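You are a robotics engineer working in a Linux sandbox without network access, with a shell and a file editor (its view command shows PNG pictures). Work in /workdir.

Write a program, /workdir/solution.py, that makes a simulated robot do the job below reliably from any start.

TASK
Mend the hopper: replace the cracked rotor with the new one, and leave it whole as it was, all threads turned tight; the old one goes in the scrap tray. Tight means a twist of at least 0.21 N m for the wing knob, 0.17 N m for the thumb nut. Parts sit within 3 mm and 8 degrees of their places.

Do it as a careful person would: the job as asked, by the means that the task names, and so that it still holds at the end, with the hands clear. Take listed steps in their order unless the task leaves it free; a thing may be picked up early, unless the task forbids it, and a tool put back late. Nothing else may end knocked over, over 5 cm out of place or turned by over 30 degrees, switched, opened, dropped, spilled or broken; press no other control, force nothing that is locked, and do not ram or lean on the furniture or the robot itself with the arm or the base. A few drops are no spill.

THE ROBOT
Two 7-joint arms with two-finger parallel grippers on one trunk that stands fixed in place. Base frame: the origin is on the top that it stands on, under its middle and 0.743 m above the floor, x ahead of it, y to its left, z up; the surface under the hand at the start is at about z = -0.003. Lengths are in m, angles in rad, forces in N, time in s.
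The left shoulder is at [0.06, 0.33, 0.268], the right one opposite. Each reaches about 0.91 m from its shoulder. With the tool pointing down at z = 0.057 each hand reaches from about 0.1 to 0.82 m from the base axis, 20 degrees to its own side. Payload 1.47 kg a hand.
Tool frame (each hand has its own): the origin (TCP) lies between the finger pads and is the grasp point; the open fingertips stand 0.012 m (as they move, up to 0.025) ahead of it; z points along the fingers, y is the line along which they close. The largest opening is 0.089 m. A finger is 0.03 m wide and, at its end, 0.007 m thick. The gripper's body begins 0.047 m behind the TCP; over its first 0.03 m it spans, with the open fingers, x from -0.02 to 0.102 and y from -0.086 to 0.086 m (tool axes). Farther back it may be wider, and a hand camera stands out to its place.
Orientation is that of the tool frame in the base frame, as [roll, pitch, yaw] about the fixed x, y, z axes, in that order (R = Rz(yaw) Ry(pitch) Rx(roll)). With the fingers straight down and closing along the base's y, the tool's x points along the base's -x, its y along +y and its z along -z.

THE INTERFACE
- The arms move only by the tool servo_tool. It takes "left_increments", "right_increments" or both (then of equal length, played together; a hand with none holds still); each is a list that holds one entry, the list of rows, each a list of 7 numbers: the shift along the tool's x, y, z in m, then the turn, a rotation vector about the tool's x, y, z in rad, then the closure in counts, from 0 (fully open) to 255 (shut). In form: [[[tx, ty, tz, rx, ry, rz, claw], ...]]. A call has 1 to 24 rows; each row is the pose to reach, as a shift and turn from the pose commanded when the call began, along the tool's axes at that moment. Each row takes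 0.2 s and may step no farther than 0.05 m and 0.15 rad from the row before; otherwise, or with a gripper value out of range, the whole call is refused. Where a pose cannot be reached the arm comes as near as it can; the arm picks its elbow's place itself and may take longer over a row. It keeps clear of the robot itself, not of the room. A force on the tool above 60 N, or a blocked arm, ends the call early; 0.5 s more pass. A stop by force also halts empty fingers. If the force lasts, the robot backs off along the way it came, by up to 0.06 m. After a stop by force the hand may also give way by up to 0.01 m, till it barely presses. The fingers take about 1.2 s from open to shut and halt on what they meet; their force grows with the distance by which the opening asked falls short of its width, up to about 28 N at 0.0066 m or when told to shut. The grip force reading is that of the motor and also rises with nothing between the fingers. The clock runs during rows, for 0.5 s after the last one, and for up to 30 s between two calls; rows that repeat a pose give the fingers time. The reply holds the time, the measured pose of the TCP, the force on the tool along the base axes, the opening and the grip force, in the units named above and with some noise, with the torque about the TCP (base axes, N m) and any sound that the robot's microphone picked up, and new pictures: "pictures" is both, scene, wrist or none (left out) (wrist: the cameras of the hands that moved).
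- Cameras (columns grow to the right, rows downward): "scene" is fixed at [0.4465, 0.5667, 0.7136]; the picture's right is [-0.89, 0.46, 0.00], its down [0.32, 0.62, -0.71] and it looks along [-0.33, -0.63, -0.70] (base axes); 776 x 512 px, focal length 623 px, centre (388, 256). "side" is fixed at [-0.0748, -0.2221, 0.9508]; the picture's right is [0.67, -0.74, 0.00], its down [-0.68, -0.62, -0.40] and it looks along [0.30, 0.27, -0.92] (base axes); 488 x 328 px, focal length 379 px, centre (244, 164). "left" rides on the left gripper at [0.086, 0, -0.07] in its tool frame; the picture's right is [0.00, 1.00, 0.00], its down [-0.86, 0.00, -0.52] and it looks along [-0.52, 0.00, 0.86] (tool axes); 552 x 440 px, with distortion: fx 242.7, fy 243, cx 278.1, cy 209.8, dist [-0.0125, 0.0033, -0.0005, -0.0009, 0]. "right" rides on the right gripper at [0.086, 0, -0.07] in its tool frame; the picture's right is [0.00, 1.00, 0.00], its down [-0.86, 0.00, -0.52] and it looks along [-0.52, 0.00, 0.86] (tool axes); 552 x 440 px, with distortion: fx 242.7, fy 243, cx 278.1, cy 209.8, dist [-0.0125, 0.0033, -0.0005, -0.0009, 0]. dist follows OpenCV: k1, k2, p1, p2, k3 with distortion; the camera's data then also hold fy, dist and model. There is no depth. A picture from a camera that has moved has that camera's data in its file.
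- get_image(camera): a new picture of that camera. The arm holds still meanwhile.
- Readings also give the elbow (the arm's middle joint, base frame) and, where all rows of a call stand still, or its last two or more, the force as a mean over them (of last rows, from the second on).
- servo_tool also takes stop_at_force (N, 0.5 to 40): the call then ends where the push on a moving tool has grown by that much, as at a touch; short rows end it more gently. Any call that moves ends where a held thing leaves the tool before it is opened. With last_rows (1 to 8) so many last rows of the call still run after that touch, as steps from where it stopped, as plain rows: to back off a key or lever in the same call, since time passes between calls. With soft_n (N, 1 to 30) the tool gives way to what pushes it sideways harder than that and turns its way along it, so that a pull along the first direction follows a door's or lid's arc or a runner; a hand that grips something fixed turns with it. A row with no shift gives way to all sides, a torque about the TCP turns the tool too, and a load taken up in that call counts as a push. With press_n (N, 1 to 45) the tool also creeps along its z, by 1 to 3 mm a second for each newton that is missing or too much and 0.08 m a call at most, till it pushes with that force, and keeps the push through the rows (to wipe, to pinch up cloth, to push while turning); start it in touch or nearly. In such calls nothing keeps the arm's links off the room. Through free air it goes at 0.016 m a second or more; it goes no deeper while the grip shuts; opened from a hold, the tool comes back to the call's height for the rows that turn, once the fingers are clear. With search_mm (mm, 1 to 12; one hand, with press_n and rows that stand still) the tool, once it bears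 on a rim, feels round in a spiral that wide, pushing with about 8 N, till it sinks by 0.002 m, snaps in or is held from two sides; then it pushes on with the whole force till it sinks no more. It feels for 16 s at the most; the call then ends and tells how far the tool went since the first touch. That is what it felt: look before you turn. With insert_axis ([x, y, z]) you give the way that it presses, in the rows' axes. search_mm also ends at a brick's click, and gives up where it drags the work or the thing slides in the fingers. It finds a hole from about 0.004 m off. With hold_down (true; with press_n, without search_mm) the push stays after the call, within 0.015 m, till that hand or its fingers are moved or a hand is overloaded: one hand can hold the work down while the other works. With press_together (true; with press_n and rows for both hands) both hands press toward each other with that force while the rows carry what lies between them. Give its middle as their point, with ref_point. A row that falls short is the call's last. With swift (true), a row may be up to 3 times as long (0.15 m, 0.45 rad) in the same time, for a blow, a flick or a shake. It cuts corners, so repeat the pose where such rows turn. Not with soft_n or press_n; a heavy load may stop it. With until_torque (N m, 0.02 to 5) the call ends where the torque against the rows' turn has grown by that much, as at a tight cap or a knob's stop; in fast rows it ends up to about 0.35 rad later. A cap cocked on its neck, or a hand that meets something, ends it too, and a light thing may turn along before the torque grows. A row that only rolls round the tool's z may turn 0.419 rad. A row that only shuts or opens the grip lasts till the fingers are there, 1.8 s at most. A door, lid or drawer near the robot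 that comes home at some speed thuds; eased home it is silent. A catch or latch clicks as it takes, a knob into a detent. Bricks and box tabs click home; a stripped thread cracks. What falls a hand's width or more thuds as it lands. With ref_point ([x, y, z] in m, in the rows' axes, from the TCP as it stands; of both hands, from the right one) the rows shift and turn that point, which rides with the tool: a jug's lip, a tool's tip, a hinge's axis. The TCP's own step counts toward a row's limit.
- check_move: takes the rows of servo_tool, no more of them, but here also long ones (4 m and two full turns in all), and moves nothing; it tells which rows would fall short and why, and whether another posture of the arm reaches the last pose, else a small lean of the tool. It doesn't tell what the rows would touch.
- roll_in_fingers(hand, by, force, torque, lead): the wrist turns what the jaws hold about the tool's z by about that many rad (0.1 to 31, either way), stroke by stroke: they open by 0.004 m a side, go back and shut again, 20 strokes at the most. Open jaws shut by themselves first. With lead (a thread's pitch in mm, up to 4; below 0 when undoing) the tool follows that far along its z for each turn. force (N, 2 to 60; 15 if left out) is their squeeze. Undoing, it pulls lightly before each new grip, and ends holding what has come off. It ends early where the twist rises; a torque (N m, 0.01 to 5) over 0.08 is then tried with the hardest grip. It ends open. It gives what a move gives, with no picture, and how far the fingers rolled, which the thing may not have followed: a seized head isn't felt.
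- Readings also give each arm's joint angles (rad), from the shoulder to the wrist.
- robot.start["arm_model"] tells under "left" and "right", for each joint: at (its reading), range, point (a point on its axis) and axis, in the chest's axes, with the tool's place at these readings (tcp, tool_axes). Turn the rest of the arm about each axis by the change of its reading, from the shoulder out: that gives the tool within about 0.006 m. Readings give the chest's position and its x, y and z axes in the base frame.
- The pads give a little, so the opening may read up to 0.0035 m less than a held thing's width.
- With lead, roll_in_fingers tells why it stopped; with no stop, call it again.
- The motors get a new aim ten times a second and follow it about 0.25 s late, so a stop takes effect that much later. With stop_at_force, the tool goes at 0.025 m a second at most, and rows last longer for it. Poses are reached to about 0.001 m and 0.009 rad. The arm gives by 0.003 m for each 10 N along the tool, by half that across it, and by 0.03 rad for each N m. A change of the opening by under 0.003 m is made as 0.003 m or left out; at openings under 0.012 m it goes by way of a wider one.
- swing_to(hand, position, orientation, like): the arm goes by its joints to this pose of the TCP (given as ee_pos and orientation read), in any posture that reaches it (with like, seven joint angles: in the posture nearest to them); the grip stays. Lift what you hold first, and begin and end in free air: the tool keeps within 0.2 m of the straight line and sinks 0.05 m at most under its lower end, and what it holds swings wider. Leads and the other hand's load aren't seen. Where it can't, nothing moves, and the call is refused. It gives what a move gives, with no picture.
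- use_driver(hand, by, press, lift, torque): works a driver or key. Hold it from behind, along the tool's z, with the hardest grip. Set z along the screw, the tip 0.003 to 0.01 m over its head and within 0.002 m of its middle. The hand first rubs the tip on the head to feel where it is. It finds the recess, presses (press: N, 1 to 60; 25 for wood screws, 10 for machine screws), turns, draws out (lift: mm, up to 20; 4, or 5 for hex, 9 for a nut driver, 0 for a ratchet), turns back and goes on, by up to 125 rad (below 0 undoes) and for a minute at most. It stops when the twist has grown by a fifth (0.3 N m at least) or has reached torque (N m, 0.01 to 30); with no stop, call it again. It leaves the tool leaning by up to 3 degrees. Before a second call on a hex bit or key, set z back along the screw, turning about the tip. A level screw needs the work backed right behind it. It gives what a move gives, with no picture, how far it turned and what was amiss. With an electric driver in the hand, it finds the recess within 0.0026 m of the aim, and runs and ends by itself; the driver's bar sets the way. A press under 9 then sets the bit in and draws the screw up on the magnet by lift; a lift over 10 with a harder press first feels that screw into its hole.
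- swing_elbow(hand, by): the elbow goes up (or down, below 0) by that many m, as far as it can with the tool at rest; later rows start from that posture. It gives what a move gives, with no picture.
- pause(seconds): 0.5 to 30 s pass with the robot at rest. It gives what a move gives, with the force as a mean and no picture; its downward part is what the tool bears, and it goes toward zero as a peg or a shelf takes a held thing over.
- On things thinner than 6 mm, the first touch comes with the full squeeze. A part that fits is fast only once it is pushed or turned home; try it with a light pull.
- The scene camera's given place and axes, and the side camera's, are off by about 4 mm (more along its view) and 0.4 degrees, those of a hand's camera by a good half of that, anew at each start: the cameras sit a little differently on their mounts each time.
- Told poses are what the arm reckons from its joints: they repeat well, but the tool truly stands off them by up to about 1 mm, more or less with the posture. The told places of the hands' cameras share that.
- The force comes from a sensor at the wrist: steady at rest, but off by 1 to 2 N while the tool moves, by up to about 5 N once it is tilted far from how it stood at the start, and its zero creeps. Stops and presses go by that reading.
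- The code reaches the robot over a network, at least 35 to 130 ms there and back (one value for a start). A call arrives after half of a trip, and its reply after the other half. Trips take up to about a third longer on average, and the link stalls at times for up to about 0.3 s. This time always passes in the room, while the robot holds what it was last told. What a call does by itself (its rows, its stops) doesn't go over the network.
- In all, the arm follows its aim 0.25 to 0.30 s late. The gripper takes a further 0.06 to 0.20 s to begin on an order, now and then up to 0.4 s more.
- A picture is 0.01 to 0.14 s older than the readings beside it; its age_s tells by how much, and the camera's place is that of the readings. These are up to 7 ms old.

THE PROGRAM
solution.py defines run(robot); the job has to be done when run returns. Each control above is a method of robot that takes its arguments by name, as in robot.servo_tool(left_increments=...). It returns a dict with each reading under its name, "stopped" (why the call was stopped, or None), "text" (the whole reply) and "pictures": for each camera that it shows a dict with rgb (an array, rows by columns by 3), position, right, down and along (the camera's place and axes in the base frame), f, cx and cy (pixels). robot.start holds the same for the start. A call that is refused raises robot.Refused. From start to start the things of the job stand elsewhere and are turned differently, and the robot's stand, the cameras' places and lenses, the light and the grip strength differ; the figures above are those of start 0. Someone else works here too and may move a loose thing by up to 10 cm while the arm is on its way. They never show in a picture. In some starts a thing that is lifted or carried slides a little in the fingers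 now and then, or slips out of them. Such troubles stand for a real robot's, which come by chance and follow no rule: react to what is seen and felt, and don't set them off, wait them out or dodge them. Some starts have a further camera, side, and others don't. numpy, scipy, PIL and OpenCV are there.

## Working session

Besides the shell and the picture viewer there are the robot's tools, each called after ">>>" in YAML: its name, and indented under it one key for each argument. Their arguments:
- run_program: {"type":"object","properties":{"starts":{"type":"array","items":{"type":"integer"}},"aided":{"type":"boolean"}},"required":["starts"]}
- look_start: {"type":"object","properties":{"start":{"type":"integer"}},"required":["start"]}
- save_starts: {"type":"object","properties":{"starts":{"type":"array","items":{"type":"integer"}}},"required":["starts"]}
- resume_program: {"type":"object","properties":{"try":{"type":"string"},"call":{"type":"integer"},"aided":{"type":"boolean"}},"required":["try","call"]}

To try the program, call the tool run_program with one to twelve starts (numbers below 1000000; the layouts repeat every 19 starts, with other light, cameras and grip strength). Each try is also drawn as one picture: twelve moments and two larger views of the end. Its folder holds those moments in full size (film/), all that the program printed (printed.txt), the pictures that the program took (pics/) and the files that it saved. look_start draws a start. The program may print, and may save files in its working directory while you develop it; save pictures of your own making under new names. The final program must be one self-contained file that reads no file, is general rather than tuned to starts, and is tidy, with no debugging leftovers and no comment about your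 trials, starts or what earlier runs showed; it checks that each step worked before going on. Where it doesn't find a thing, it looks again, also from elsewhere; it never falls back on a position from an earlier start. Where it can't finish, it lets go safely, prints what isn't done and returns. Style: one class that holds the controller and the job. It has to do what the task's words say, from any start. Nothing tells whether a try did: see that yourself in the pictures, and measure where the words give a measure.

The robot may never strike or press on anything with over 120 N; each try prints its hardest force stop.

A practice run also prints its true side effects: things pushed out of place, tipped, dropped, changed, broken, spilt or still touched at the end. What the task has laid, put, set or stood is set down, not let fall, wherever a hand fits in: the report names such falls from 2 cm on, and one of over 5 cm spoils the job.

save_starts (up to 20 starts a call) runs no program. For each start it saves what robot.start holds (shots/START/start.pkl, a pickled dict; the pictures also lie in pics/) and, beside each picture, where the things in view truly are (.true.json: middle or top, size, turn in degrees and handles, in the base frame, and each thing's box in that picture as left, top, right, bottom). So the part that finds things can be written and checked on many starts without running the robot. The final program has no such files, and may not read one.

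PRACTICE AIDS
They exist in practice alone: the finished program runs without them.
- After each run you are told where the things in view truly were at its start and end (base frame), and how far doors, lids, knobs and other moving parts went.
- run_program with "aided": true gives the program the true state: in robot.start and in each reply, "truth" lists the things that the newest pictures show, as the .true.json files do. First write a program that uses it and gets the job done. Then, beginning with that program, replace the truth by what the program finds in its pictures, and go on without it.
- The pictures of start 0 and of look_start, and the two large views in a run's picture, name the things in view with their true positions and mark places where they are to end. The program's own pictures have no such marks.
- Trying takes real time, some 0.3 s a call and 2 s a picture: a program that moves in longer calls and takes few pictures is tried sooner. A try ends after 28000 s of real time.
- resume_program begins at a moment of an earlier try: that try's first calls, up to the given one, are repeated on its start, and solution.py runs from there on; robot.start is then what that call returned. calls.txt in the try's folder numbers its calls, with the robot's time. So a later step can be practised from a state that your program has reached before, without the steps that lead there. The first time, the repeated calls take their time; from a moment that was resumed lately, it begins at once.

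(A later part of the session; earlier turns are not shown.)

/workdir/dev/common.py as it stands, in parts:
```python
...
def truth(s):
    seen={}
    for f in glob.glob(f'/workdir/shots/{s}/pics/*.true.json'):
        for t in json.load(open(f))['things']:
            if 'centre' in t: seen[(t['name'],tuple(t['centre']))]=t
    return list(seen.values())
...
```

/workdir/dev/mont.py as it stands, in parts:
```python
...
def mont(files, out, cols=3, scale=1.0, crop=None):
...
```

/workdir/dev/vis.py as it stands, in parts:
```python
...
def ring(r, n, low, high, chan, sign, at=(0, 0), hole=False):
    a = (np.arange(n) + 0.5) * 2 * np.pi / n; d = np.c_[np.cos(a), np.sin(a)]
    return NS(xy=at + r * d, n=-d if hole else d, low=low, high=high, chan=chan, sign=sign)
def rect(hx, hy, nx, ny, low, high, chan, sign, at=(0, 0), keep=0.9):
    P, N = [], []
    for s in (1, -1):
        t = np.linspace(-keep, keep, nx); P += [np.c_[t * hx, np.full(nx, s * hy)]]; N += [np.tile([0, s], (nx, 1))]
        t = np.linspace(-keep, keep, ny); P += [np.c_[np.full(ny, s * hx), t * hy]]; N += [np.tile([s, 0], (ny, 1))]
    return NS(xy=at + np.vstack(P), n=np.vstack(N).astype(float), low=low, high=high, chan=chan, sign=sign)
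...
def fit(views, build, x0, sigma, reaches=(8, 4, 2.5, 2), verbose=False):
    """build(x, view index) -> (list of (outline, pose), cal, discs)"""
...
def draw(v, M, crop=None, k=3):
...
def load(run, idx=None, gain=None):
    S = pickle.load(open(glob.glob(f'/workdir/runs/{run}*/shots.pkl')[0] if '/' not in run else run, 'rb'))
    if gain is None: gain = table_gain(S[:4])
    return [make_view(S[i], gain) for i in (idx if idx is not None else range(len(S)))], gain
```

```bash
cd /workdir; cat dev/vis.py; cat dev/cal1.py; cat dev/common.py; cat dev/e18.py
```

```text
import numpy as np, cv2, pickle, glob
from types import SimpleNamespace as NS
from scipy.spatial.transform import Rotation as Rot
def rotvec(w): return cv2.Rodrigues(np.asarray(w, float))[0]
def rz(a): return rotvec([0, 0, a])
def make_view(p, gain):
    rgb = p['rgb'].astype(np.float32) / gain.astype(np.float32); r, g, b = cv2.split(cv2.GaussianBlur(rgb, (0, 0), 0.6))
    maps = dict(grey=np.sqrt((r + g + b) / 3 + 0.02), blue=b - r, yellow=(r + g) / 2 - b, red=r - (g + b) / 2)
    return NS(rgb=p['rgb'], maps=maps, C=np.array(p['position']), A=np.array([p['right'], p['down'], p['along']]),
              f=np.array([p['f'], p.get('fy', p['f'])]), c=np.array([p['cx'], p['cy']]), dist=np.array(p['dist']), gap=p['prev'][p['cam'] + '_finger_gap'], tcp=np.array(p['prev'][p['cam'] + '_ee_pos']),
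              R=Rot.from_euler('xyz', p['prev'][p['cam'] + '_orientation']).as_matrix(), truth=p['read'].get('truth', []))
def project(v, X, cal=np.zeros(6)):
    x = ((X - v.C) @ v.A.T - cal[:3]) @ rotvec(cal[3:6])
    z = np.maximum(x[..., 2], 0.01); a, b = x[..., 0] / z, x[..., 1] / z
    k1, k2, p1, p2, k3 = v.dist; r2 = np.minimum(a * a + b * b, 4); k = 1 + r2 * (k1 + r2 * (k2 + r2 * k3))
    return np.stack([a * k + 2 * p1 * a * b + p2 * (r2 + 2 * a * a), b * k + p1 * (r2 + 2 * b * b) + 2 * p2 * a * b], -1) * v.f * (1 + (cal[6] if len(cal) > 6 else 0)) + v.c
def ring(r, n, low, high, chan, sign, at=(0, 0), hole=False):
    a = (np.arange(n) + 0.5) * 2 * np.pi / n; d = np.c_[np.cos(a), np.sin(a)]
    return NS(xy=at + r * d, n=-d if hole else d, low=low, high=high, chan=chan, sign=sign)
def rect(hx, hy, nx, ny, low, high, chan, sign, at=(0, 0), keep=0.9):
    P, N = [], []
    for s in (1, -1):
        t = np.linspace(-keep, keep, nx); P += [np.c_[t * hx, np.full(nx, s * hy)]]; N += [np.tile([0, s], (nx, 1))]
        t = np.linspace(-keep, keep, ny); P += [np.c_[np.full(ny, s * hx), t * hy]]; N += [np.tile([s, 0], (ny, 1))]
    return NS(xy=at + np.vstack(P), n=np.vstack(N).astype(float), low=low, high=high, chan=chan, sign=sign)
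def place(o, pose, C):
    R = rotvec([pose[4], pose[5], 0]) @ rz(pose[3]); s = pose[6]
    n = np.c_[o.n, np.zeros(len(o.n))] @ R.T
    P = s * np.c_[o.xy, np.full(len(o.xy), o.high)] @ R.T + pose[:3]
    near = np.sum(n * (C - P), 1) > 0
    return P - np.outer(near * s * (o.high - o.low), R[:, 2]), n, np.cross(R[:, 2], n)
def hand_mask(v, cal):
    m = np.ones(v.rgb.shape[:2], np.uint8); h = v.gap / 2
    tip = 0.0255 - 0.0135 * (v.gap / 0.0887) ** 3.5
    for s in (1, -1):
        for xs, ys, zs in (((-.016, .016), (h, h + .008), (-.02, tip)), ((-.016, .016), (h, h + .015), (-.03, tip - .028)), ((-.018, .018), (h, h + .024), (-.055, tip - .048)), ((-.02, .02), (0, .086), (-.07, -.044))):
            X = np.array([[x, s * y, z] for x in xs for y in ys for z in zs]) @ v.R.T + v.tcp
            cv2.fillConvexPoly(m, cv2.convexHull(project(v, X, cal).round().astype(np.int32)), 0)
    return cv2.erode(m, np.ones((5, 5)), borderValue=0)
def match(v, o, pose, cal, reach, discs=()):
    P, n, t = place(o, pose, v.C); uv = project(v, P, cal)
    T = project(v, P + 1e-4 * t, cal) - uv; T /= np.linalg.norm(T, axis=1)[:, None] + 1e-12
    N = T[:, ::-1] * [1, -1]; N *= np.sign(np.sum(N * (project(v, P + 1e-4 * n, cal) - uv), 1))[:, None]
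    def sample(im, q, mode=cv2.INTER_LINEAR): return cv2.remap(im, q.astype(np.float32), None, mode)
    vis = sample(v.mask, uv[None], cv2.INTER_NEAREST)[0] > 0
    for x, y, z, r in discs:
        k = (z - P[:, 2]) / (v.C[2] - P[:, 2]); Q = P[:, :2] + k[:, None] * (v.C[:2] - P[:, :2])
        vis &= (k < 0.005) | (np.linalg.norm(Q - [x, y], axis=1) > r)
    d = np.arange(-reach - 1.5, reach + 1.51, 0.5)
    prof = sum(sample(v.maps[o.chan], uv[:, None] + d[:, None] * N[:, None] + k * T[:, None]) for k in (-1, 0, 1)) / 3
    g = prof[:, :-4] - prof[:, 4:]; g = g * o.sign if o.sign else np.abs(g); d = d[2:-2]
    peak = (g[:, 1:-1] >= g[:, :-2]) & (g[:, 1:-1] > g[:, 2:])
    i = np.argmax(peak * np.sqrt(np.maximum(g[:, 1:-1], 0)) / (1 + (d[1:-1] / reach) ** 2), 1) + 1; j = np.arange(len(P))
    a, b, c = g[j, i - 1], g[j, i], g[j, i + 1]
    off = d[i] + 0.25 * np.clip((a - c) / np.minimum(a - 2 * b + c, -1e-6), -1, 1)
    ok = vis & peak[j, i - 1] & (b > 0.025)
    return NS(edge=uv + off[:, None] * N, N=N, w=ok * b / (np.abs(b) + 0.04), vis=vis, off=off, uv=uv)
def fit(views, build, x0, sigma, reaches=(8, 4, 2.5, 2), verbose=False):
    """build(x, view index) -> (list of (outline, pose), cal, discs)"""
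    x = np.array(x0, float); free = np.flatnonzero(sigma); sig = np.array(sigma, float)[free]
    for reach in reaches:
        M = []
        for k, v in enumerate(views):
            parts, cal, discs = build(x, k); v.mask = hand_mask(v, cal)
            M.append([match(v, o, p, cal, reach, discs) for o, p in parts])
        def res(x):
            out = []
            for k, v in enumerate(views):
                parts, cal, _ = build(x, k)
                out += [np.sum((project(v, place(o, p, v.C)[0], cal) - m.edge) * m.N, 1) for (o, p), m in zip(parts, M[k])]
            return np.concatenate(out)
        w0 = np.concatenate([m.w for L in M for m in L]); r = res(x)
        J = np.array([(res(x + 1e-3 * s * np.eye(len(x))[i]) - r) / 1e-3 for i, s in zip(free, sig)]).T
        J[np.abs(J).max(1) > 50 * np.percentile(np.abs(J).max(1), 90)] = 0
        d = np.zeros(len(free)); u0 = (x - x0)[free] / sig
        for it in range(12):
            c = max(0.4, reach * 0.5 * 0.8 ** it); w = w0 / (1 + ((r + J @ d) / c) ** 2)
            H = J.T @ (J * w[:, None]) + np.eye(len(d)); d = -np.linalg.solve(H, J.T @ (w * r) + u0)
        x[free] += d * sig
    r = res(x); vis = np.concatenate([m.vis for L in M for m in L])
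    return NS(x=x, q=np.sum((w0 > 0) & (np.abs(r) < 0.8)) / max(vis.sum(), 1), M=M, r=r, w=w0, sd=np.sqrt(np.diag(np.linalg.inv(H))) * sig, n=vis.sum())
def draw(v, M, crop=None, k=3):
    im = cv2.resize((255 * (v.rgb[:, :, ::-1] / 255.) ** 0.7).astype(np.uint8), None, fx=k, fy=k, interpolation=cv2.INTER_CUBIC)
    im[cv2.resize(v.mask, None, fx=k, fy=k, interpolation=0) == 0, 2] += 25
    for m in M:
        for uv, e, w, vis, off in zip(m.uv, m.edge, m.w, m.vis, m.off):
            if not vis: continue
            p = tuple(((uv + .5) * k - .5).round().astype(int)); cv2.circle(im, p, 1, (0, 255, 0) if w > 0 and abs(off) < 0.8 else (0, 0, 255), -1)
            if w > 0: cv2.line(im, p, tuple(((e + .5) * k - .5).round().astype(int)), (255, 0, 255))
    return im if crop is None else im[crop[1] * k:crop[3] * k, crop[0] * k:crop[2] * k]
def table_gain(pics):
    px = np.vstack([p['rgb'][:230:4, ::4].reshape(-1, 3) for p in pics]).astype(float)
    return np.median(px, 0) * 2
def load(run, idx=None, gain=None):
    S = pickle.load(open(glob.glob(f'/workdir/runs/{run}*/shots.pkl')[0] if '/' not in run else run, 'rb'))
    if gain is None: gain = table_gain(S[:4])
    return [make_view(S[i], gain) for i in (idx if idx is not None else range(len(S)))], gain
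import sys; sys.path.insert(0,'/workdir/dev')
from vis import *; from common import truth; from mont import mont
D = dict(stud=.095, rim_r=.0595, rim_z=.120, nut_r=.0115, nut_z=.067, hole_r=.0028, ear_w=.0105, ear_l=.1075, ear_z=.053, box_x=.0575, box_y=.0575, box_z=.049, plate_x=.114, plate_y=.0635, plate_z=.003)
names = list(D); fixed = ('stud', 'plate_z')
def model(d):
    L = [ring(d['rim_r'], 72, d['rim_z'], d['rim_z'], 'blue', 1)]
    for s in (1, -1):
        L += [ring(d['nut_r'], 24, d['nut_z'], d['nut_z'], 'yellow', 1, (s * d['stud'], 0)), ring(d['hole_r'], 10, d['nut_z'], d['nut_z'], 'yellow', 1, (s * d['stud'], 0), True)]
    L += [rect(d['ear_l'], d['ear_w'], 60, 4, d['ear_z'] - .003, d['ear_z'], 'blue', 1, keep=0.97)]
    L += [rect(d['box_x'], d['box_y'], 20, 20, d['plate_z'], d['box_z'], 'grey', -1), rect(d['plate_x'], d['plate_y'], 30, 16, 0, d['plate_z'], 'grey', 0)]
    return L
def discs(pose, d, nuts=True):
    s = pose[6]; u = np.array([np.cos(pose[3]), np.sin(pose[3])]) * s * d['stud']
    L = [(pose[0], pose[1], pose[2] + s * z, s * r) for z, r in ((.119, .062), (.10, .06), (.08, .054), (.06, .05), (.047, .058))]
    return L + [(*(pose[:2] + k * u), pose[2] + s * z, s * .013) for k in (1, -1) for z in (.058, .066)]
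if __name__ == '__main__':
  out = []
  for st in range(12):
    V, gain = load(f'/workdir/runs/021_start{st}/shots.pkl'); T = {t['name']: t for t in truth(st)}; b = T['hopper base']
    s0 = (b['size'][0] / .2282 + T['hopper bowl']['size'][0] / .215) / 2
    pose0 = np.array([*b['centre'][:2], b['foot_top_z'][0], np.radians(b['yaw']), 0, 0, s0])
    x0 = np.r_[pose0, np.zeros(7), [D[n] for n in names]]
    sig = np.r_[.003, .003, 0, .03, 0, 0, .03, [.003] * 3, [.005] * 3, 0, [0 if n in fixed else .003 for n in names]]
    def build(x, k):
        d = dict(zip(names, x[14:])); return [(o, x[:7]) for o in model(d)], x[7:14], discs(x[:7], d)
    F = fit(V, build, x0, sig, (8, 6, 4, 2.5, 2)); out.append(F.x[14:] * 1000)
    print(st, gain, f'q={F.q:.2f}', 'dxy', ((F.x - x0)[:2] * 1000).round(1), 'ds', round(F.x[6] / s0, 4), 'cal', (F.x[7:10] * 1000).round(1), np.degrees(F.x[10:13]).round(2))
    if st in (0, 2, 7): cv2.imwrite(f'/tmp/f{st}.png', np.hstack([draw(V[i], F.M[i], (110, 0, 440, 300)) for i in (4, 5)]))
  out = np.array(out)
  for n, m, s in zip(names, np.median(out, 0), out.std(0)): print(n, round(m, 2), round(s, 2), end='; ')
  mont([cv2.imread(f'/tmp/f{s}.png') for s in (0, 7)], '/tmp/m.png', 1, 1)
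import pickle, numpy as np, cv2, json, glob
def start(s): return pickle.load(open(f'/workdir/shots/{s}/start.pkl','rb'))
def truth(s):
    seen={}
    for f in glob.glob(f'/workdir/shots/{s}/pics/*.true.json'):
        for t in json.load(open(f))['things']:
            if 'centre' in t: seen[(t['name'],tuple(t['centre']))]=t
    return list(seen.values())
def proj(p,X):
    X=np.atleast_2d(X)-p['position']
    x=X@p['right'];y=X@p['down'];z=X@p['along']
    x=x/z;y=y/z
    if p.get('dist') is not None:
        k1,k2,p1,p2,k3=p['dist'][:5]; r2=x*x+y*y; a=1+k1*r2+k2*r2*r2+k3*r2**3
        x,y=x*a+2*p1*x*y+p2*(r2+2*x*x),y*a+p1*(r2+2*y*y)+2*p2*x*y
    return np.c_[p['f']*x+p['cx'],p.get('fy',p['f'])*y+p['cy']],z
def ortho(p,z,x0=-0.2,x1=0.8,y0=-0.7,y1=0.8,res=0.002):
    xs=np.arange(x1,x0,-res);ys=np.arange(y1,y0,-res)
    X,Y=np.meshgrid(xs,ys,indexing='ij')
    uv,d=proj(p,np.c_[X.ravel(),Y.ravel(),np.full(X.size,z)])
    uv[d<0.02]=-10
    m=uv.reshape(*X.shape,2).astype(np.float32)
    return cv2.remap(p['rgb'][:,:,::-1].copy(),m[...,0],m[...,1],cv2.INTER_LINEAR)
def grid(im,x1=0.8,y1=0.8,res=0.002,step=0.1):
    for k in np.arange(-1,1.01,step):
        r=int(round((x1-k)/res));c=int(round((y1-k)/res))
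        cv2.line(im,(0,r),(im.shape[1],r),(0,255,255) if abs(k)<1e-6 else (0,120,0),1);cv2.line(im,(c,0),(c,im.shape[0]),(0,255,255) if abs(k)<1e-6 else (0,120,0),1)
        cv2.putText(im,f'{k:.2f}',(2,r-2),0,0.35,(255,255,255));cv2.putText(im,f'{k:.2f}',(c+2,10),0,0.35,(255,255,255))
    return im
def run(robot):
    b = B2(robot); h = 'left'
    b.servo('left', [[0, 0, -0.04 * i, 0, 0, 0, 0] for i in (1, 2)]); b.servo('right', [[0, 0, -0.04 * i, 0, 0, 0, 0] for i in (1, 2)])
    b.swing('right', [0.34, -0.34, 0.55], down(np.pi)); b.sh('park', 'right')
    TT = {}
    def snap(tag):
        b.r = robot.pause(seconds=0.5); p = b.snap(h, tag)
        for t in p['read'].get('truth', []):
            if 'centre' in t: TT[t['name']] = t
    for p in ([0.40, 0.30, 0.34], [0.40, -0.02, 0.34], [0.25, -0.02, 0.30], [0.25, 0.18, 0.30]):
        b.swing(h, p, down(np.pi)); b.sh(); snap('survey')
    c = np.array(TT['hopper base']['centre'][:2]); Y = np.arctan2(0.33 - c[1], 0.06 - c[0])
    for dy, z in ((-1.6, 0.2), (0, 0.18), (1.6, 0.2), (0.8, 0.24)):
        try: b.swing(h, [*c, z], down(Y + dy)); b.sh(); snap('calib')
        except Exception as e: print('no', e)
    b.dump()
```

```bash
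cd /workdir; cat dev/v.py dev/z.py dev/mont.py; ls runs | tr '\n' ' '; python dev/v.py runs/021_start0/shots.pkl 4 0.9
```

```text
import sys; sys.path.insert(0,'/workdir/dev')
from mont import mont
import pickle,cv2
S=pickle.load(open(sys.argv[1],'rb'))
idx=[int(a) for a in sys.argv[4:]] or range(len(S))
ims=[]
for i in idx:
    s=S[i]; im=s['rgb'][:,:,::-1].copy(); cv2.putText(im,f"{i} {s.get('tag','')}",(4,14),0,0.5,(0,255,0),1); ims.append(im)
mont(ims,'/tmp/m.png',int(sys.argv[2]),float(sys.argv[3])); print(len(S))
import sys; sys.path.insert(0,'/workdir/dev')
from mont import mont
import pickle,cv2,numpy as np
S=pickle.load(open(sys.argv[1],'rb'))
x0,y0,x1,y1=map(int,sys.argv[4].split(','))
ims=[]
for i in map(int,sys.argv[5:]):
    im=S[i]['rgb'][y0:y1,x0:x1,::-1].copy(); im=(255*(im/255.)**0.6).astype(np.uint8); ims.append(im)
mont(ims,'/tmp/m.png',int(sys.argv[2]),float(sys.argv[3]))
import sys, cv2, numpy as np, os
def mont(files, out, cols=3, scale=1.0, crop=None):
    ims=[]
    for f in files:
        im=cv2.imread(f) if isinstance(f,str) else f
        if crop: im=im[crop[1]:crop[3],crop[0]:crop[2]]
        im=cv2.resize(im,None,fx=scale,fy=scale,interpolation=cv2.INTER_CUBIC if scale>1 else cv2.INTER_AREA)
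        if isinstance(f,str): cv2.putText(im,os.path.basename(f)[:-4],(4,14),0,0.5,(0,255,0),1)
        ims.append(im)
    H=max(i.shape[0] for i in ims);W=max(i.shape[1] for i in ims)
    ims=[cv2.copyMakeBorder(i,0,H-i.shape[0],0,W-i.shape[1],0) for i in ims]
    while len(ims)%cols: ims.append(ims[0]*0)
    cv2.imwrite(out,np.vstack([np.hstack(ims[i:i+cols]) for i in range(0,len(ims),cols)]))
if __name__=='__main__':
    mont(sys.argv[4:],sys.argv[1],int(sys.argv[2]),float(sys.argv[3]))
002_start0 003_start0 004_start0 005_start0 006_start0 007_start0 008_start0 009_start0 010_start0 011_start0 012_start0 013_start0 014_start0 015_start0 016_start0 017_start0 018_start0 020_start2 020_start8 021_start0 021_start1 021_start10 021_start11 021_start2 021_start3 021_start4 021_start5 021_start6 021_start7 021_start8 021_start9 8
```

View /tmp/m.png

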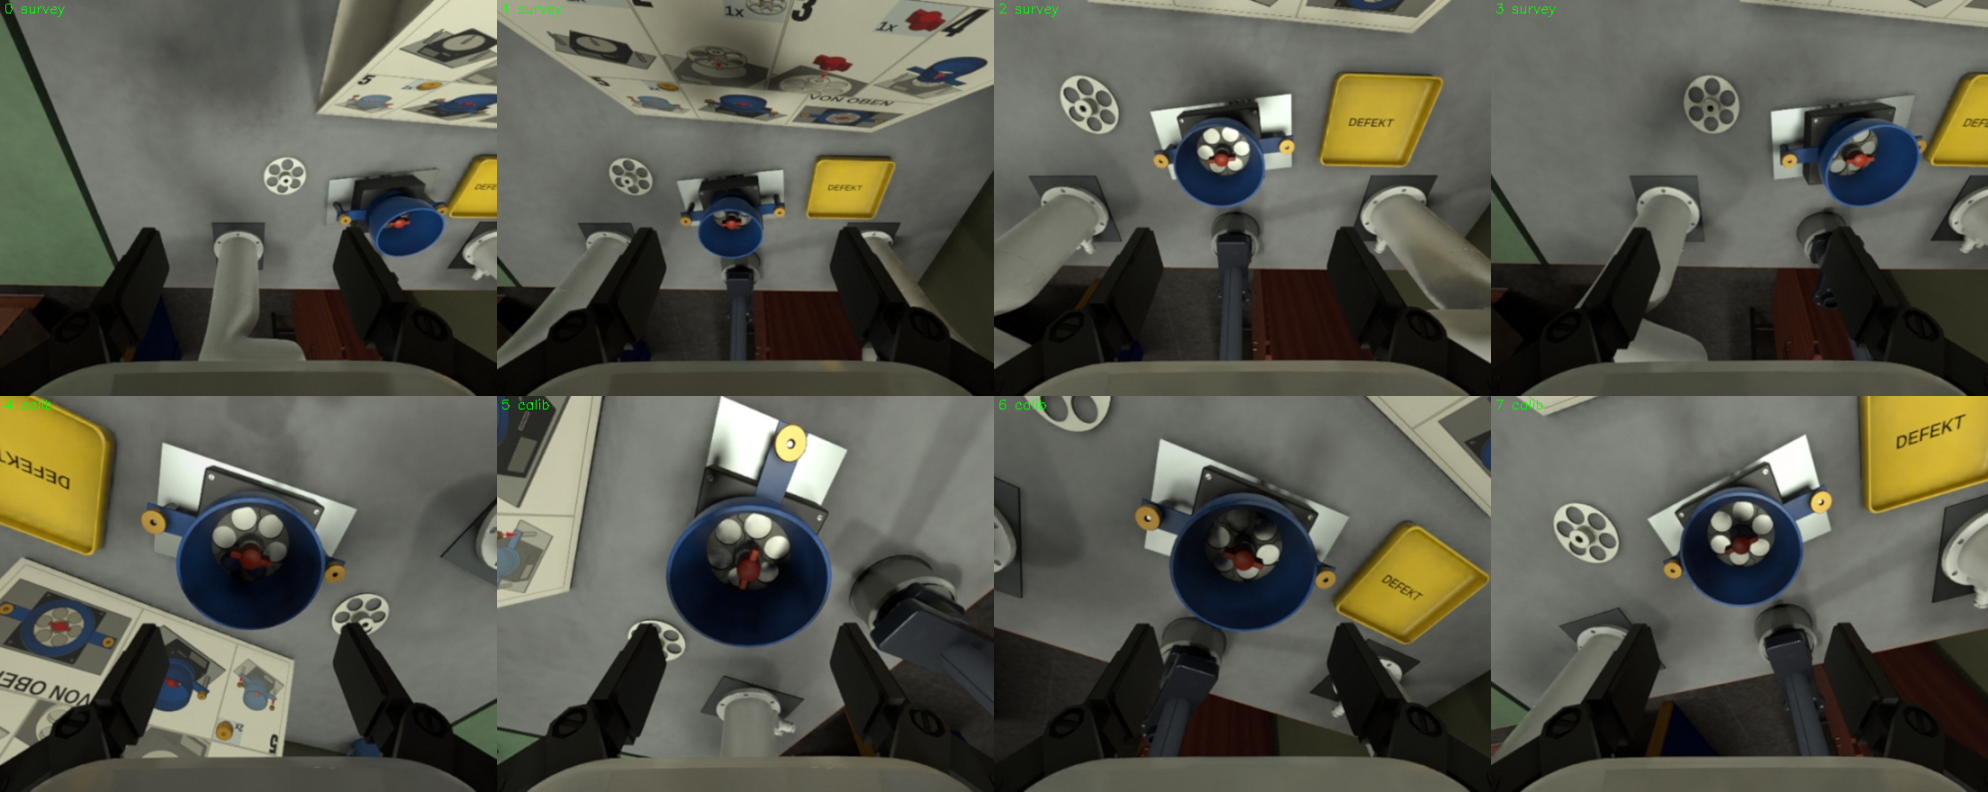

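```bash
cd /workdir; cat > /tmp/t.py <<'E'
import sys; sys.path.insert(0,'/workdir/dev')
from common import *
for st in range(19):
    T=truth(st); 
    b=[t for t in T if t['name']=='hopper base'][0]; z0=b['foot_top_z'][0]
    w=[t for t in T if t['name']=='hopper bowl'][0]
    s=(b['size'][0]/.2282+w['size'][0]/.215)/2
    out=[f"{st} s={s:.3f} z0={z0}"]
    for n in ('hopper base','hopper bowl','thumb nut','wing knob','cracked rotor','rotor','scrap tray'):
        t=[t for t in T if t['name']==n]
        if not t: out.append('-'); continue
        t=t[0]
        out.append(f"{n[:3]}{n[-3:]} {(t['foot_top_z'][0]-z0)/s*1000:.1f}/{(t['foot_top_z'][1]-z0)/s*1000:.1f} [{t['size'][0]/s*1000:.1f},{t['size'][1]/s*1000:.1f}]")
    print(' '.join(out))
print(T[0])
E
python /tmp/t.py
```

```text
0 s=1.000 z0=-0.003 hopase 0.0/81.0 [228.1,127.1] hopowl 50.0/120.1 [215.1,119.1] thunut 53.0/67.0 [23.0,23.0] winnob 73.0/92.0 [39.0,21.0] crator 50.0/72.0 [88.0,88.0] rottor 0.0/23.0 [88.0,88.0] scrray 0.0/23.0 [157.1,144.1]
1 s=1.119 z0=-0.009 hopase 0.0/81.3 [227.8,126.9] hopowl 50.0/119.7 [215.3,119.7] thunut 53.6/67.0 [23.2,23.2] winnob 72.4/92.0 [39.3,20.6] crator 50.0/72.4 [87.6,87.6] rottor 0.0/23.2 [87.6,87.6] scrray 0.0/20.6 [140.3,126.9]
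2 s=0.991 z0=-0.009 hopase 0.0/81.8 [228.2,127.2] hopowl 49.5/120.1 [215.0,119.1] thunut 53.5/67.6 [23.2,23.2] winnob 72.7/92.9 [39.4,20.2] crator 49.5/72.7 [87.8,87.8] rottor 0.0/23.2 [87.8,87.8] scrray 0.0/22.2 [162.5,127.2]
3 s=1.079 z0=-0.001 hopase 0.0/80.7 [228.1,127.0] hopowl 49.1/119.6 [215.1,119.6] thunut 52.8/66.8 [23.2,23.2] winnob 72.3/91.8 [38.9,20.4] crator 49.1/72.3 [88.1,88.1] rottor 0.0/22.3 [88.1,88.1] scrray 0.0/21.3 [146.5,122.4]
4 s=1.092 z0=-0.007 hopase 0.0/81.5 [228.0,127.3] hopowl 49.4/120.0 [215.2,119.0] thunut 53.1/67.8 [23.8,23.8] winnob 73.3/92.5 [39.4,20.1] crator 49.4/72.3 [87.9,87.9] rottor 0.0/22.9 [87.9,87.9] scrray 0.0/20.1 [141.9,120.9]
5 s=1.121 z0=-0.002 hopase 0.0/81.2 [228.3,127.5] hopowl 49.9/119.5 [214.9,119.5] thunut 53.5/66.9 [23.2,23.2] winnob 73.1/92.7 [39.2,20.5] crator 49.9/72.2 [88.3,88.3] rottor 0.0/23.2 [88.3,88.3] scrray 0.0/18.7 [132.0,115.0]
6 s=1.083 z0=-0.008 hopase 0.0/81.3 [228.1,127.4] hopowl 49.9/120.0 [215.1,119.1] thunut 53.6/67.4 [23.1,23.1] winnob 72.9/92.3 [39.7,20.3] crator 49.9/72.0 [87.7,87.7] rottor 0.0/23.1 [87.7,87.7] scrray 0.0/20.3 [131.1,133.0]
7 s=1.112 z0=-0.009 hopase 0.0/81.8 [228.3,126.8] hopowl 50.3/120.5 [214.9,119.6] thunut 53.9/67.4 [23.4,23.4] winnob 72.8/92.6 [39.6,20.7] crator 50.3/72.8 [88.1,88.1] rottor 0.0/23.4 [88.1,88.1] scrray 0.0/21.6 [130.4,131.3]
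8 s=1.070 z0=-0.006 hopase 0.0/81.3 [228.1,127.2] hopowl 49.6/119.7 [215.1,119.7] thunut 53.3/67.3 [23.4,23.4] winnob 72.0/91.6 [39.3,20.6] crator 49.6/72.0 [87.9,87.9] rottor 0.0/22.4 [87.9,87.9] scrray 0.0/19.6 [140.3,123.4]
9 s=1.070 z0=-0.002 hopase 0.0/81.3 [228.1,127.2] hopowl 49.6/119.7 [215.1,119.7] thunut 53.3/67.3 [23.4,23.4] winnob 72.9/92.6 [39.3,20.6] crator 49.6/72.0 [87.9,87.9] rottor 0.0/22.4 [87.9,87.9] scrray 0.0/21.5 [132.8,130.0]
10 s=1.002 z0=-0.007 hopase 0.0/80.9 [228.6,126.8] hopowl 49.9/119.8 [214.6,119.8] thunut 52.9/66.9 [23.0,23.0] winnob 72.9/91.8 [38.9,21.0] crator 49.9/72.9 [87.8,87.8] rottor 0.0/23.0 [87.8,87.8] scrray 0.0/21.0 [158.7,142.7]
11 s=1.015 z0=-0.001 hopase 0.0/81.7 [228.5,127.1] hopowl 49.2/120.2 [214.7,119.2] thunut 53.2/67.0 [23.6,23.6] winnob 72.9/92.6 [39.4,20.7] crator 49.2/72.9 [87.7,87.7] rottor 0.0/22.7 [87.7,87.7] scrray 0.0/20.7 [145.8,132.0]
12 s=1.013 z0=-0.005 hopase 0.0/80.9 [228.0,127.3] hopowl 49.4/119.4 [215.2,119.4] thunut 52.3/67.1 [23.7,23.7] winnob 72.1/91.8 [39.5,20.7] crator 49.4/72.1 [87.8,87.8] rottor 0.0/22.7 [87.8,87.8] scrray 0.0/19.7 [151.0,127.3]
13 s=1.027 z0=-0.009 hopase 0.0/80.8 [227.9,126.6] hopowl 49.7/119.8 [215.3,118.8] thunut 52.6/67.2 [23.4,23.4] winnob 72.1/92.5 [39.0,20.5] crator 49.7/72.1 [87.7,87.7] rottor 0.0/22.4 [87.7,87.7] scrray 0.0/22.4 [149.0,134.4]
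14 s=1.036 z0=-0.008 hopase 0.0/81.1 [227.9,127.5] hopowl 49.2/119.7 [215.3,119.7] thunut 53.1/67.6 [23.2,23.2] winnob 72.4/92.7 [39.6,20.3] crator 49.2/72.4 [87.9,87.9] rottor 0.0/23.2 [87.9,87.9] scrray 0.0/22.2 [141.0,135.2]
15 s=1.013 z0=0.0 hopase 0.0/80.9 [228.0,127.3] hopowl 49.4/119.4 [215.2,119.4] thunut 53.3/67.1 [23.7,23.7] winnob 73.0/92.8 [39.5,20.7] crator 49.4/72.1 [87.8,87.8] rottor 0.0/22.7 [87.8,87.8] scrray 0.0/22.7 [148.1,141.1]
16 s=0.995 z0=-0.004 hopase 0.0/81.4 [228.1,127.6] hopowl 49.2/119.6 [215.1,119.6] thunut 53.3/67.3 [23.1,23.1] winnob 72.4/92.5 [39.2,20.1] crator 49.2/72.4 [88.4,88.4] rottor 0.0/22.1 [88.4,88.4] scrray 0.0/23.1 [140.7,130.6]
17 s=1.108 z0=-0.006 hopase 0.0/81.2 [228.4,127.3] hopowl 49.6/120.1 [214.8,119.2] thunut 53.3/67.7 [23.5,23.5] winnob 73.1/93.0 [38.8,20.8] crator 49.6/72.2 [87.6,87.6] rottor 0.0/23.5 [87.6,87.6] scrray 0.0/19.9 [142.6,124.6]
18 s=1.110 z0=0.0 hopase 0.0/81.1 [227.9,127.0] hopowl 49.5/119.8 [215.3,118.9] thunut 53.1/67.6 [23.4,23.4] winnob 73.0/92.8 [39.6,20.7] crator 49.5/72.1 [88.3,88.3] rottor 0.0/22.5 [88.3,88.3] scrray 0.0/19.8 [142.3,119.8]
{'name': 'hopper base', 'centre': [0.177, 0.091, 0.045], 'size': [0.253, 0.141, 0.09], 'yaw': -99.0, 'tilt': 0, 'foot_top_z': [0.0, 0.09]}
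```

```bash
cd /workdir; cat > dev/cal1.py <<'E'
import sys; sys.path.insert(0,'/workdir/dev')
from vis import *; from common import truth; from mont import mont
D = dict(stud=.095, rim_r=.0595, rim_z=.1198, nut_r=.0114, nut_z=.0672, hole_r=.0026, ear_w=.0118, ear_l=.1074, ear_z=.0532, box_x=.060, box_y=.0576, box_z=.0495, plate_x=.1138, plate_y=.0632, plate_z=.005)
names = list(D); fixed = ('stud', 'rim_z', 'nut_z')
def model(d):
    L = [ring(d['rim_r'], 72, d['rim_z'], d['rim_z'], 'blue', 1)]
    for s in (1, -1):
        L += [ring(d['nut_r'], 24, d['nut_z'], d['nut_z'], 'yellow', 1, (s * d['stud'], 0)), ring(d['hole_r'], 10, d['nut_z'], d['nut_z'], 'yellow', 1, (s * d['stud'], 0), True)]
    L += [rect(d['ear_l'], d['ear_w'], 60, 4, d['ear_z'] - .0036, d['ear_z'], 'blue', 1, keep=0.97)]
    L += [rect(d['box_x'], d['box_y'], 20, 20, d['plate_z'], d['box_z'], 'grey', -1), rect(d['plate_x'], d['plate_y'], 30, 16, d['plate_z'], d['plate_z'], 'grey', 0)]
    return L
def discs(pose, d, nuts=True):
    s = pose[6]; u = np.array([np.cos(pose[3]), np.sin(pose[3])]) * s * d['stud']
    L = [(pose[0], pose[1], pose[2] + s * z, s * r) for z, r in ((.119, .062), (.10, .06), (.08, .054), (.06, .05), (.047, .058))]
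    return L + [(*(pose[:2] + k * u), pose[2] + s * z, s * .013) for k in (1, -1) for z in (.058, .066)]
if __name__ == '__main__':
  out = []
  for st in range(12):
    V, gain = load(f'/workdir/runs/021_start{st}/shots.pkl'); T = {t['name']: t for t in truth(st)}; b = T['hopper base']
    s0 = (b['size'][0] / .2282 + T['hopper bowl']['size'][0] / .215) / 2
    pose0 = np.array([*b['centre'][:2], b['foot_top_z'][0], np.radians(b['yaw']), 0, 0, s0])
    x0 = np.r_[pose0, np.zeros(7), [D[n] for n in names]]
    def build(x, k):
        d = dict(zip(names, x[14:])); return [(o, x[:7]) for o in model(d)], x[7:14], discs(x[:7], d)
    sig = np.r_[.003, .003, 0, .03, 0, 0, .03, [.004] * 3, [.005] * 3, 0, [0 for n in names]]
    F = fit(V, build, x0, sig, (10, 7, 5, 3)); q1 = F.q
    sig[14:] = [0 if n in fixed else .003 for n in names]
    F = fit(V, build, F.x, sig, (3, 2.5, 2)); out.append(F.x[14:] * 1000)
    print(st, gain, f'q={q1:.2f} {F.q:.2f}', 'dxy', ((F.x - x0)[:2] * 1000).round(1), 'ds', round(F.x[6] / s0, 4), 'cal', (F.x[7:10] * 1000).round(1), np.degrees(F.x[10:13]).round(2))
    if st in (0, 2, 7): cv2.imwrite(f'/tmp/f{st}.png', np.hstack([draw(V[i], F.M[i], (110, 0, 440, 300)) for i in (4, 5)]))
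  out = np.array(out)
  for n, m, s in zip(names, np.median(out, 0), out.std(0)): print(n, round(m, 2), round(s, 2), end='; ')
  mont([cv2.imread(f'/tmp/f{s}.png') for s in (0, 7)], '/tmp/m.png', 1, 1)
E
time python dev/cal1.py
```

```text
0 [216. 222. 204.] q=0.78 0.83 dxy [-0.1 -0.2] ds 1.0025 cal [-0.6  1.5  0.7] [-0.07  0.07  0.22]
1 [290. 272. 230.] q=0.75 0.84 dxy [ 0.2 -0.4] ds 1.0046 cal [-0.9  0.4  0.7] [-0.23 -0.11 -0.14]
2 [290. 276. 262.] q=0.81 0.85 dxy [ 0.6 -0.5] ds 1.0113 cal [ 1.4 -0.2 -3. ] [ 0.08 -0.07  0.1 ]
3 [228. 234. 222.] q=0.79 0.87 dxy [-0.2  0.8] ds 1.005 cal [-2.3  0.1 -3.5] [-0.03  0.05 -0.16]
4 [224. 226. 198.] q=0.76 0.85 dxy [-0.1  0.6] ds 1.0054 cal [ 1.2  0.3 -1.1] [ 0.17  0.02 -0.29]
5 [312. 296. 266.] q=0.75 0.85 dxy [0.4 1.2] ds 1.0062 cal [-1.3  3.3 -0.5] [0.02 0.06 0.04]
6 [300. 310. 300.] q=0.81 0.89 dxy [0.9 0.2] ds 1.0069 cal [1.1 2.5 1. ] [ 0.1   0.03 -0.15]
7 [266. 266. 254.] q=0.76 0.85 dxy [0.4 0.2] ds 1.005 cal [-1.4 -0.   0.8] [ 0.04  0.11 -0.05]
8 [272. 272. 262.] q=0.75 0.85 dxy [-0.7 -1.4] ds 1.0079 cal [1.3 3.9 3. ] [-0.39 -0.04 -0.08]
9 [228. 216. 212.] q=0.80 0.90 dxy [-0.4 -0.4] ds 1.0051 cal [ 0.3  0.8 -3.4] [-0.26 -0.06 -0.08]
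10 [252. 236. 204.] q=0.77 0.83 dxy [0.5 0.1] ds 1.0054 cal [-2.8  0.5  1.9] [-0.29 -0.14  0.19]
11 [308. 296. 284.] q=0.76 0.82 dxy [-0.3 -0.5] ds 1.0045 cal [ 1.5  1.1 -4. ] [0.11 0.08 0.09]
stud 95.0 0.0; rim_r 58.74 0.06; rim_z 119.8 0.0; nut_r 11.21 0.09; nut_z 67.2 0.0; hole_r 2.57 0.15; ear_w 11.83 0.1; ear_l 106.84 0.23; ear_z 54.4 0.32; box_x 59.91 0.15; box_y 57.59 0.15; box_z 49.26 0.48; plate_x 112.92 0.11; plate_y 62.69 0.12; plate_z 7.16 0.2; 
real	0m16.126s
user	0m19.833s
sys	0m0.150s
```

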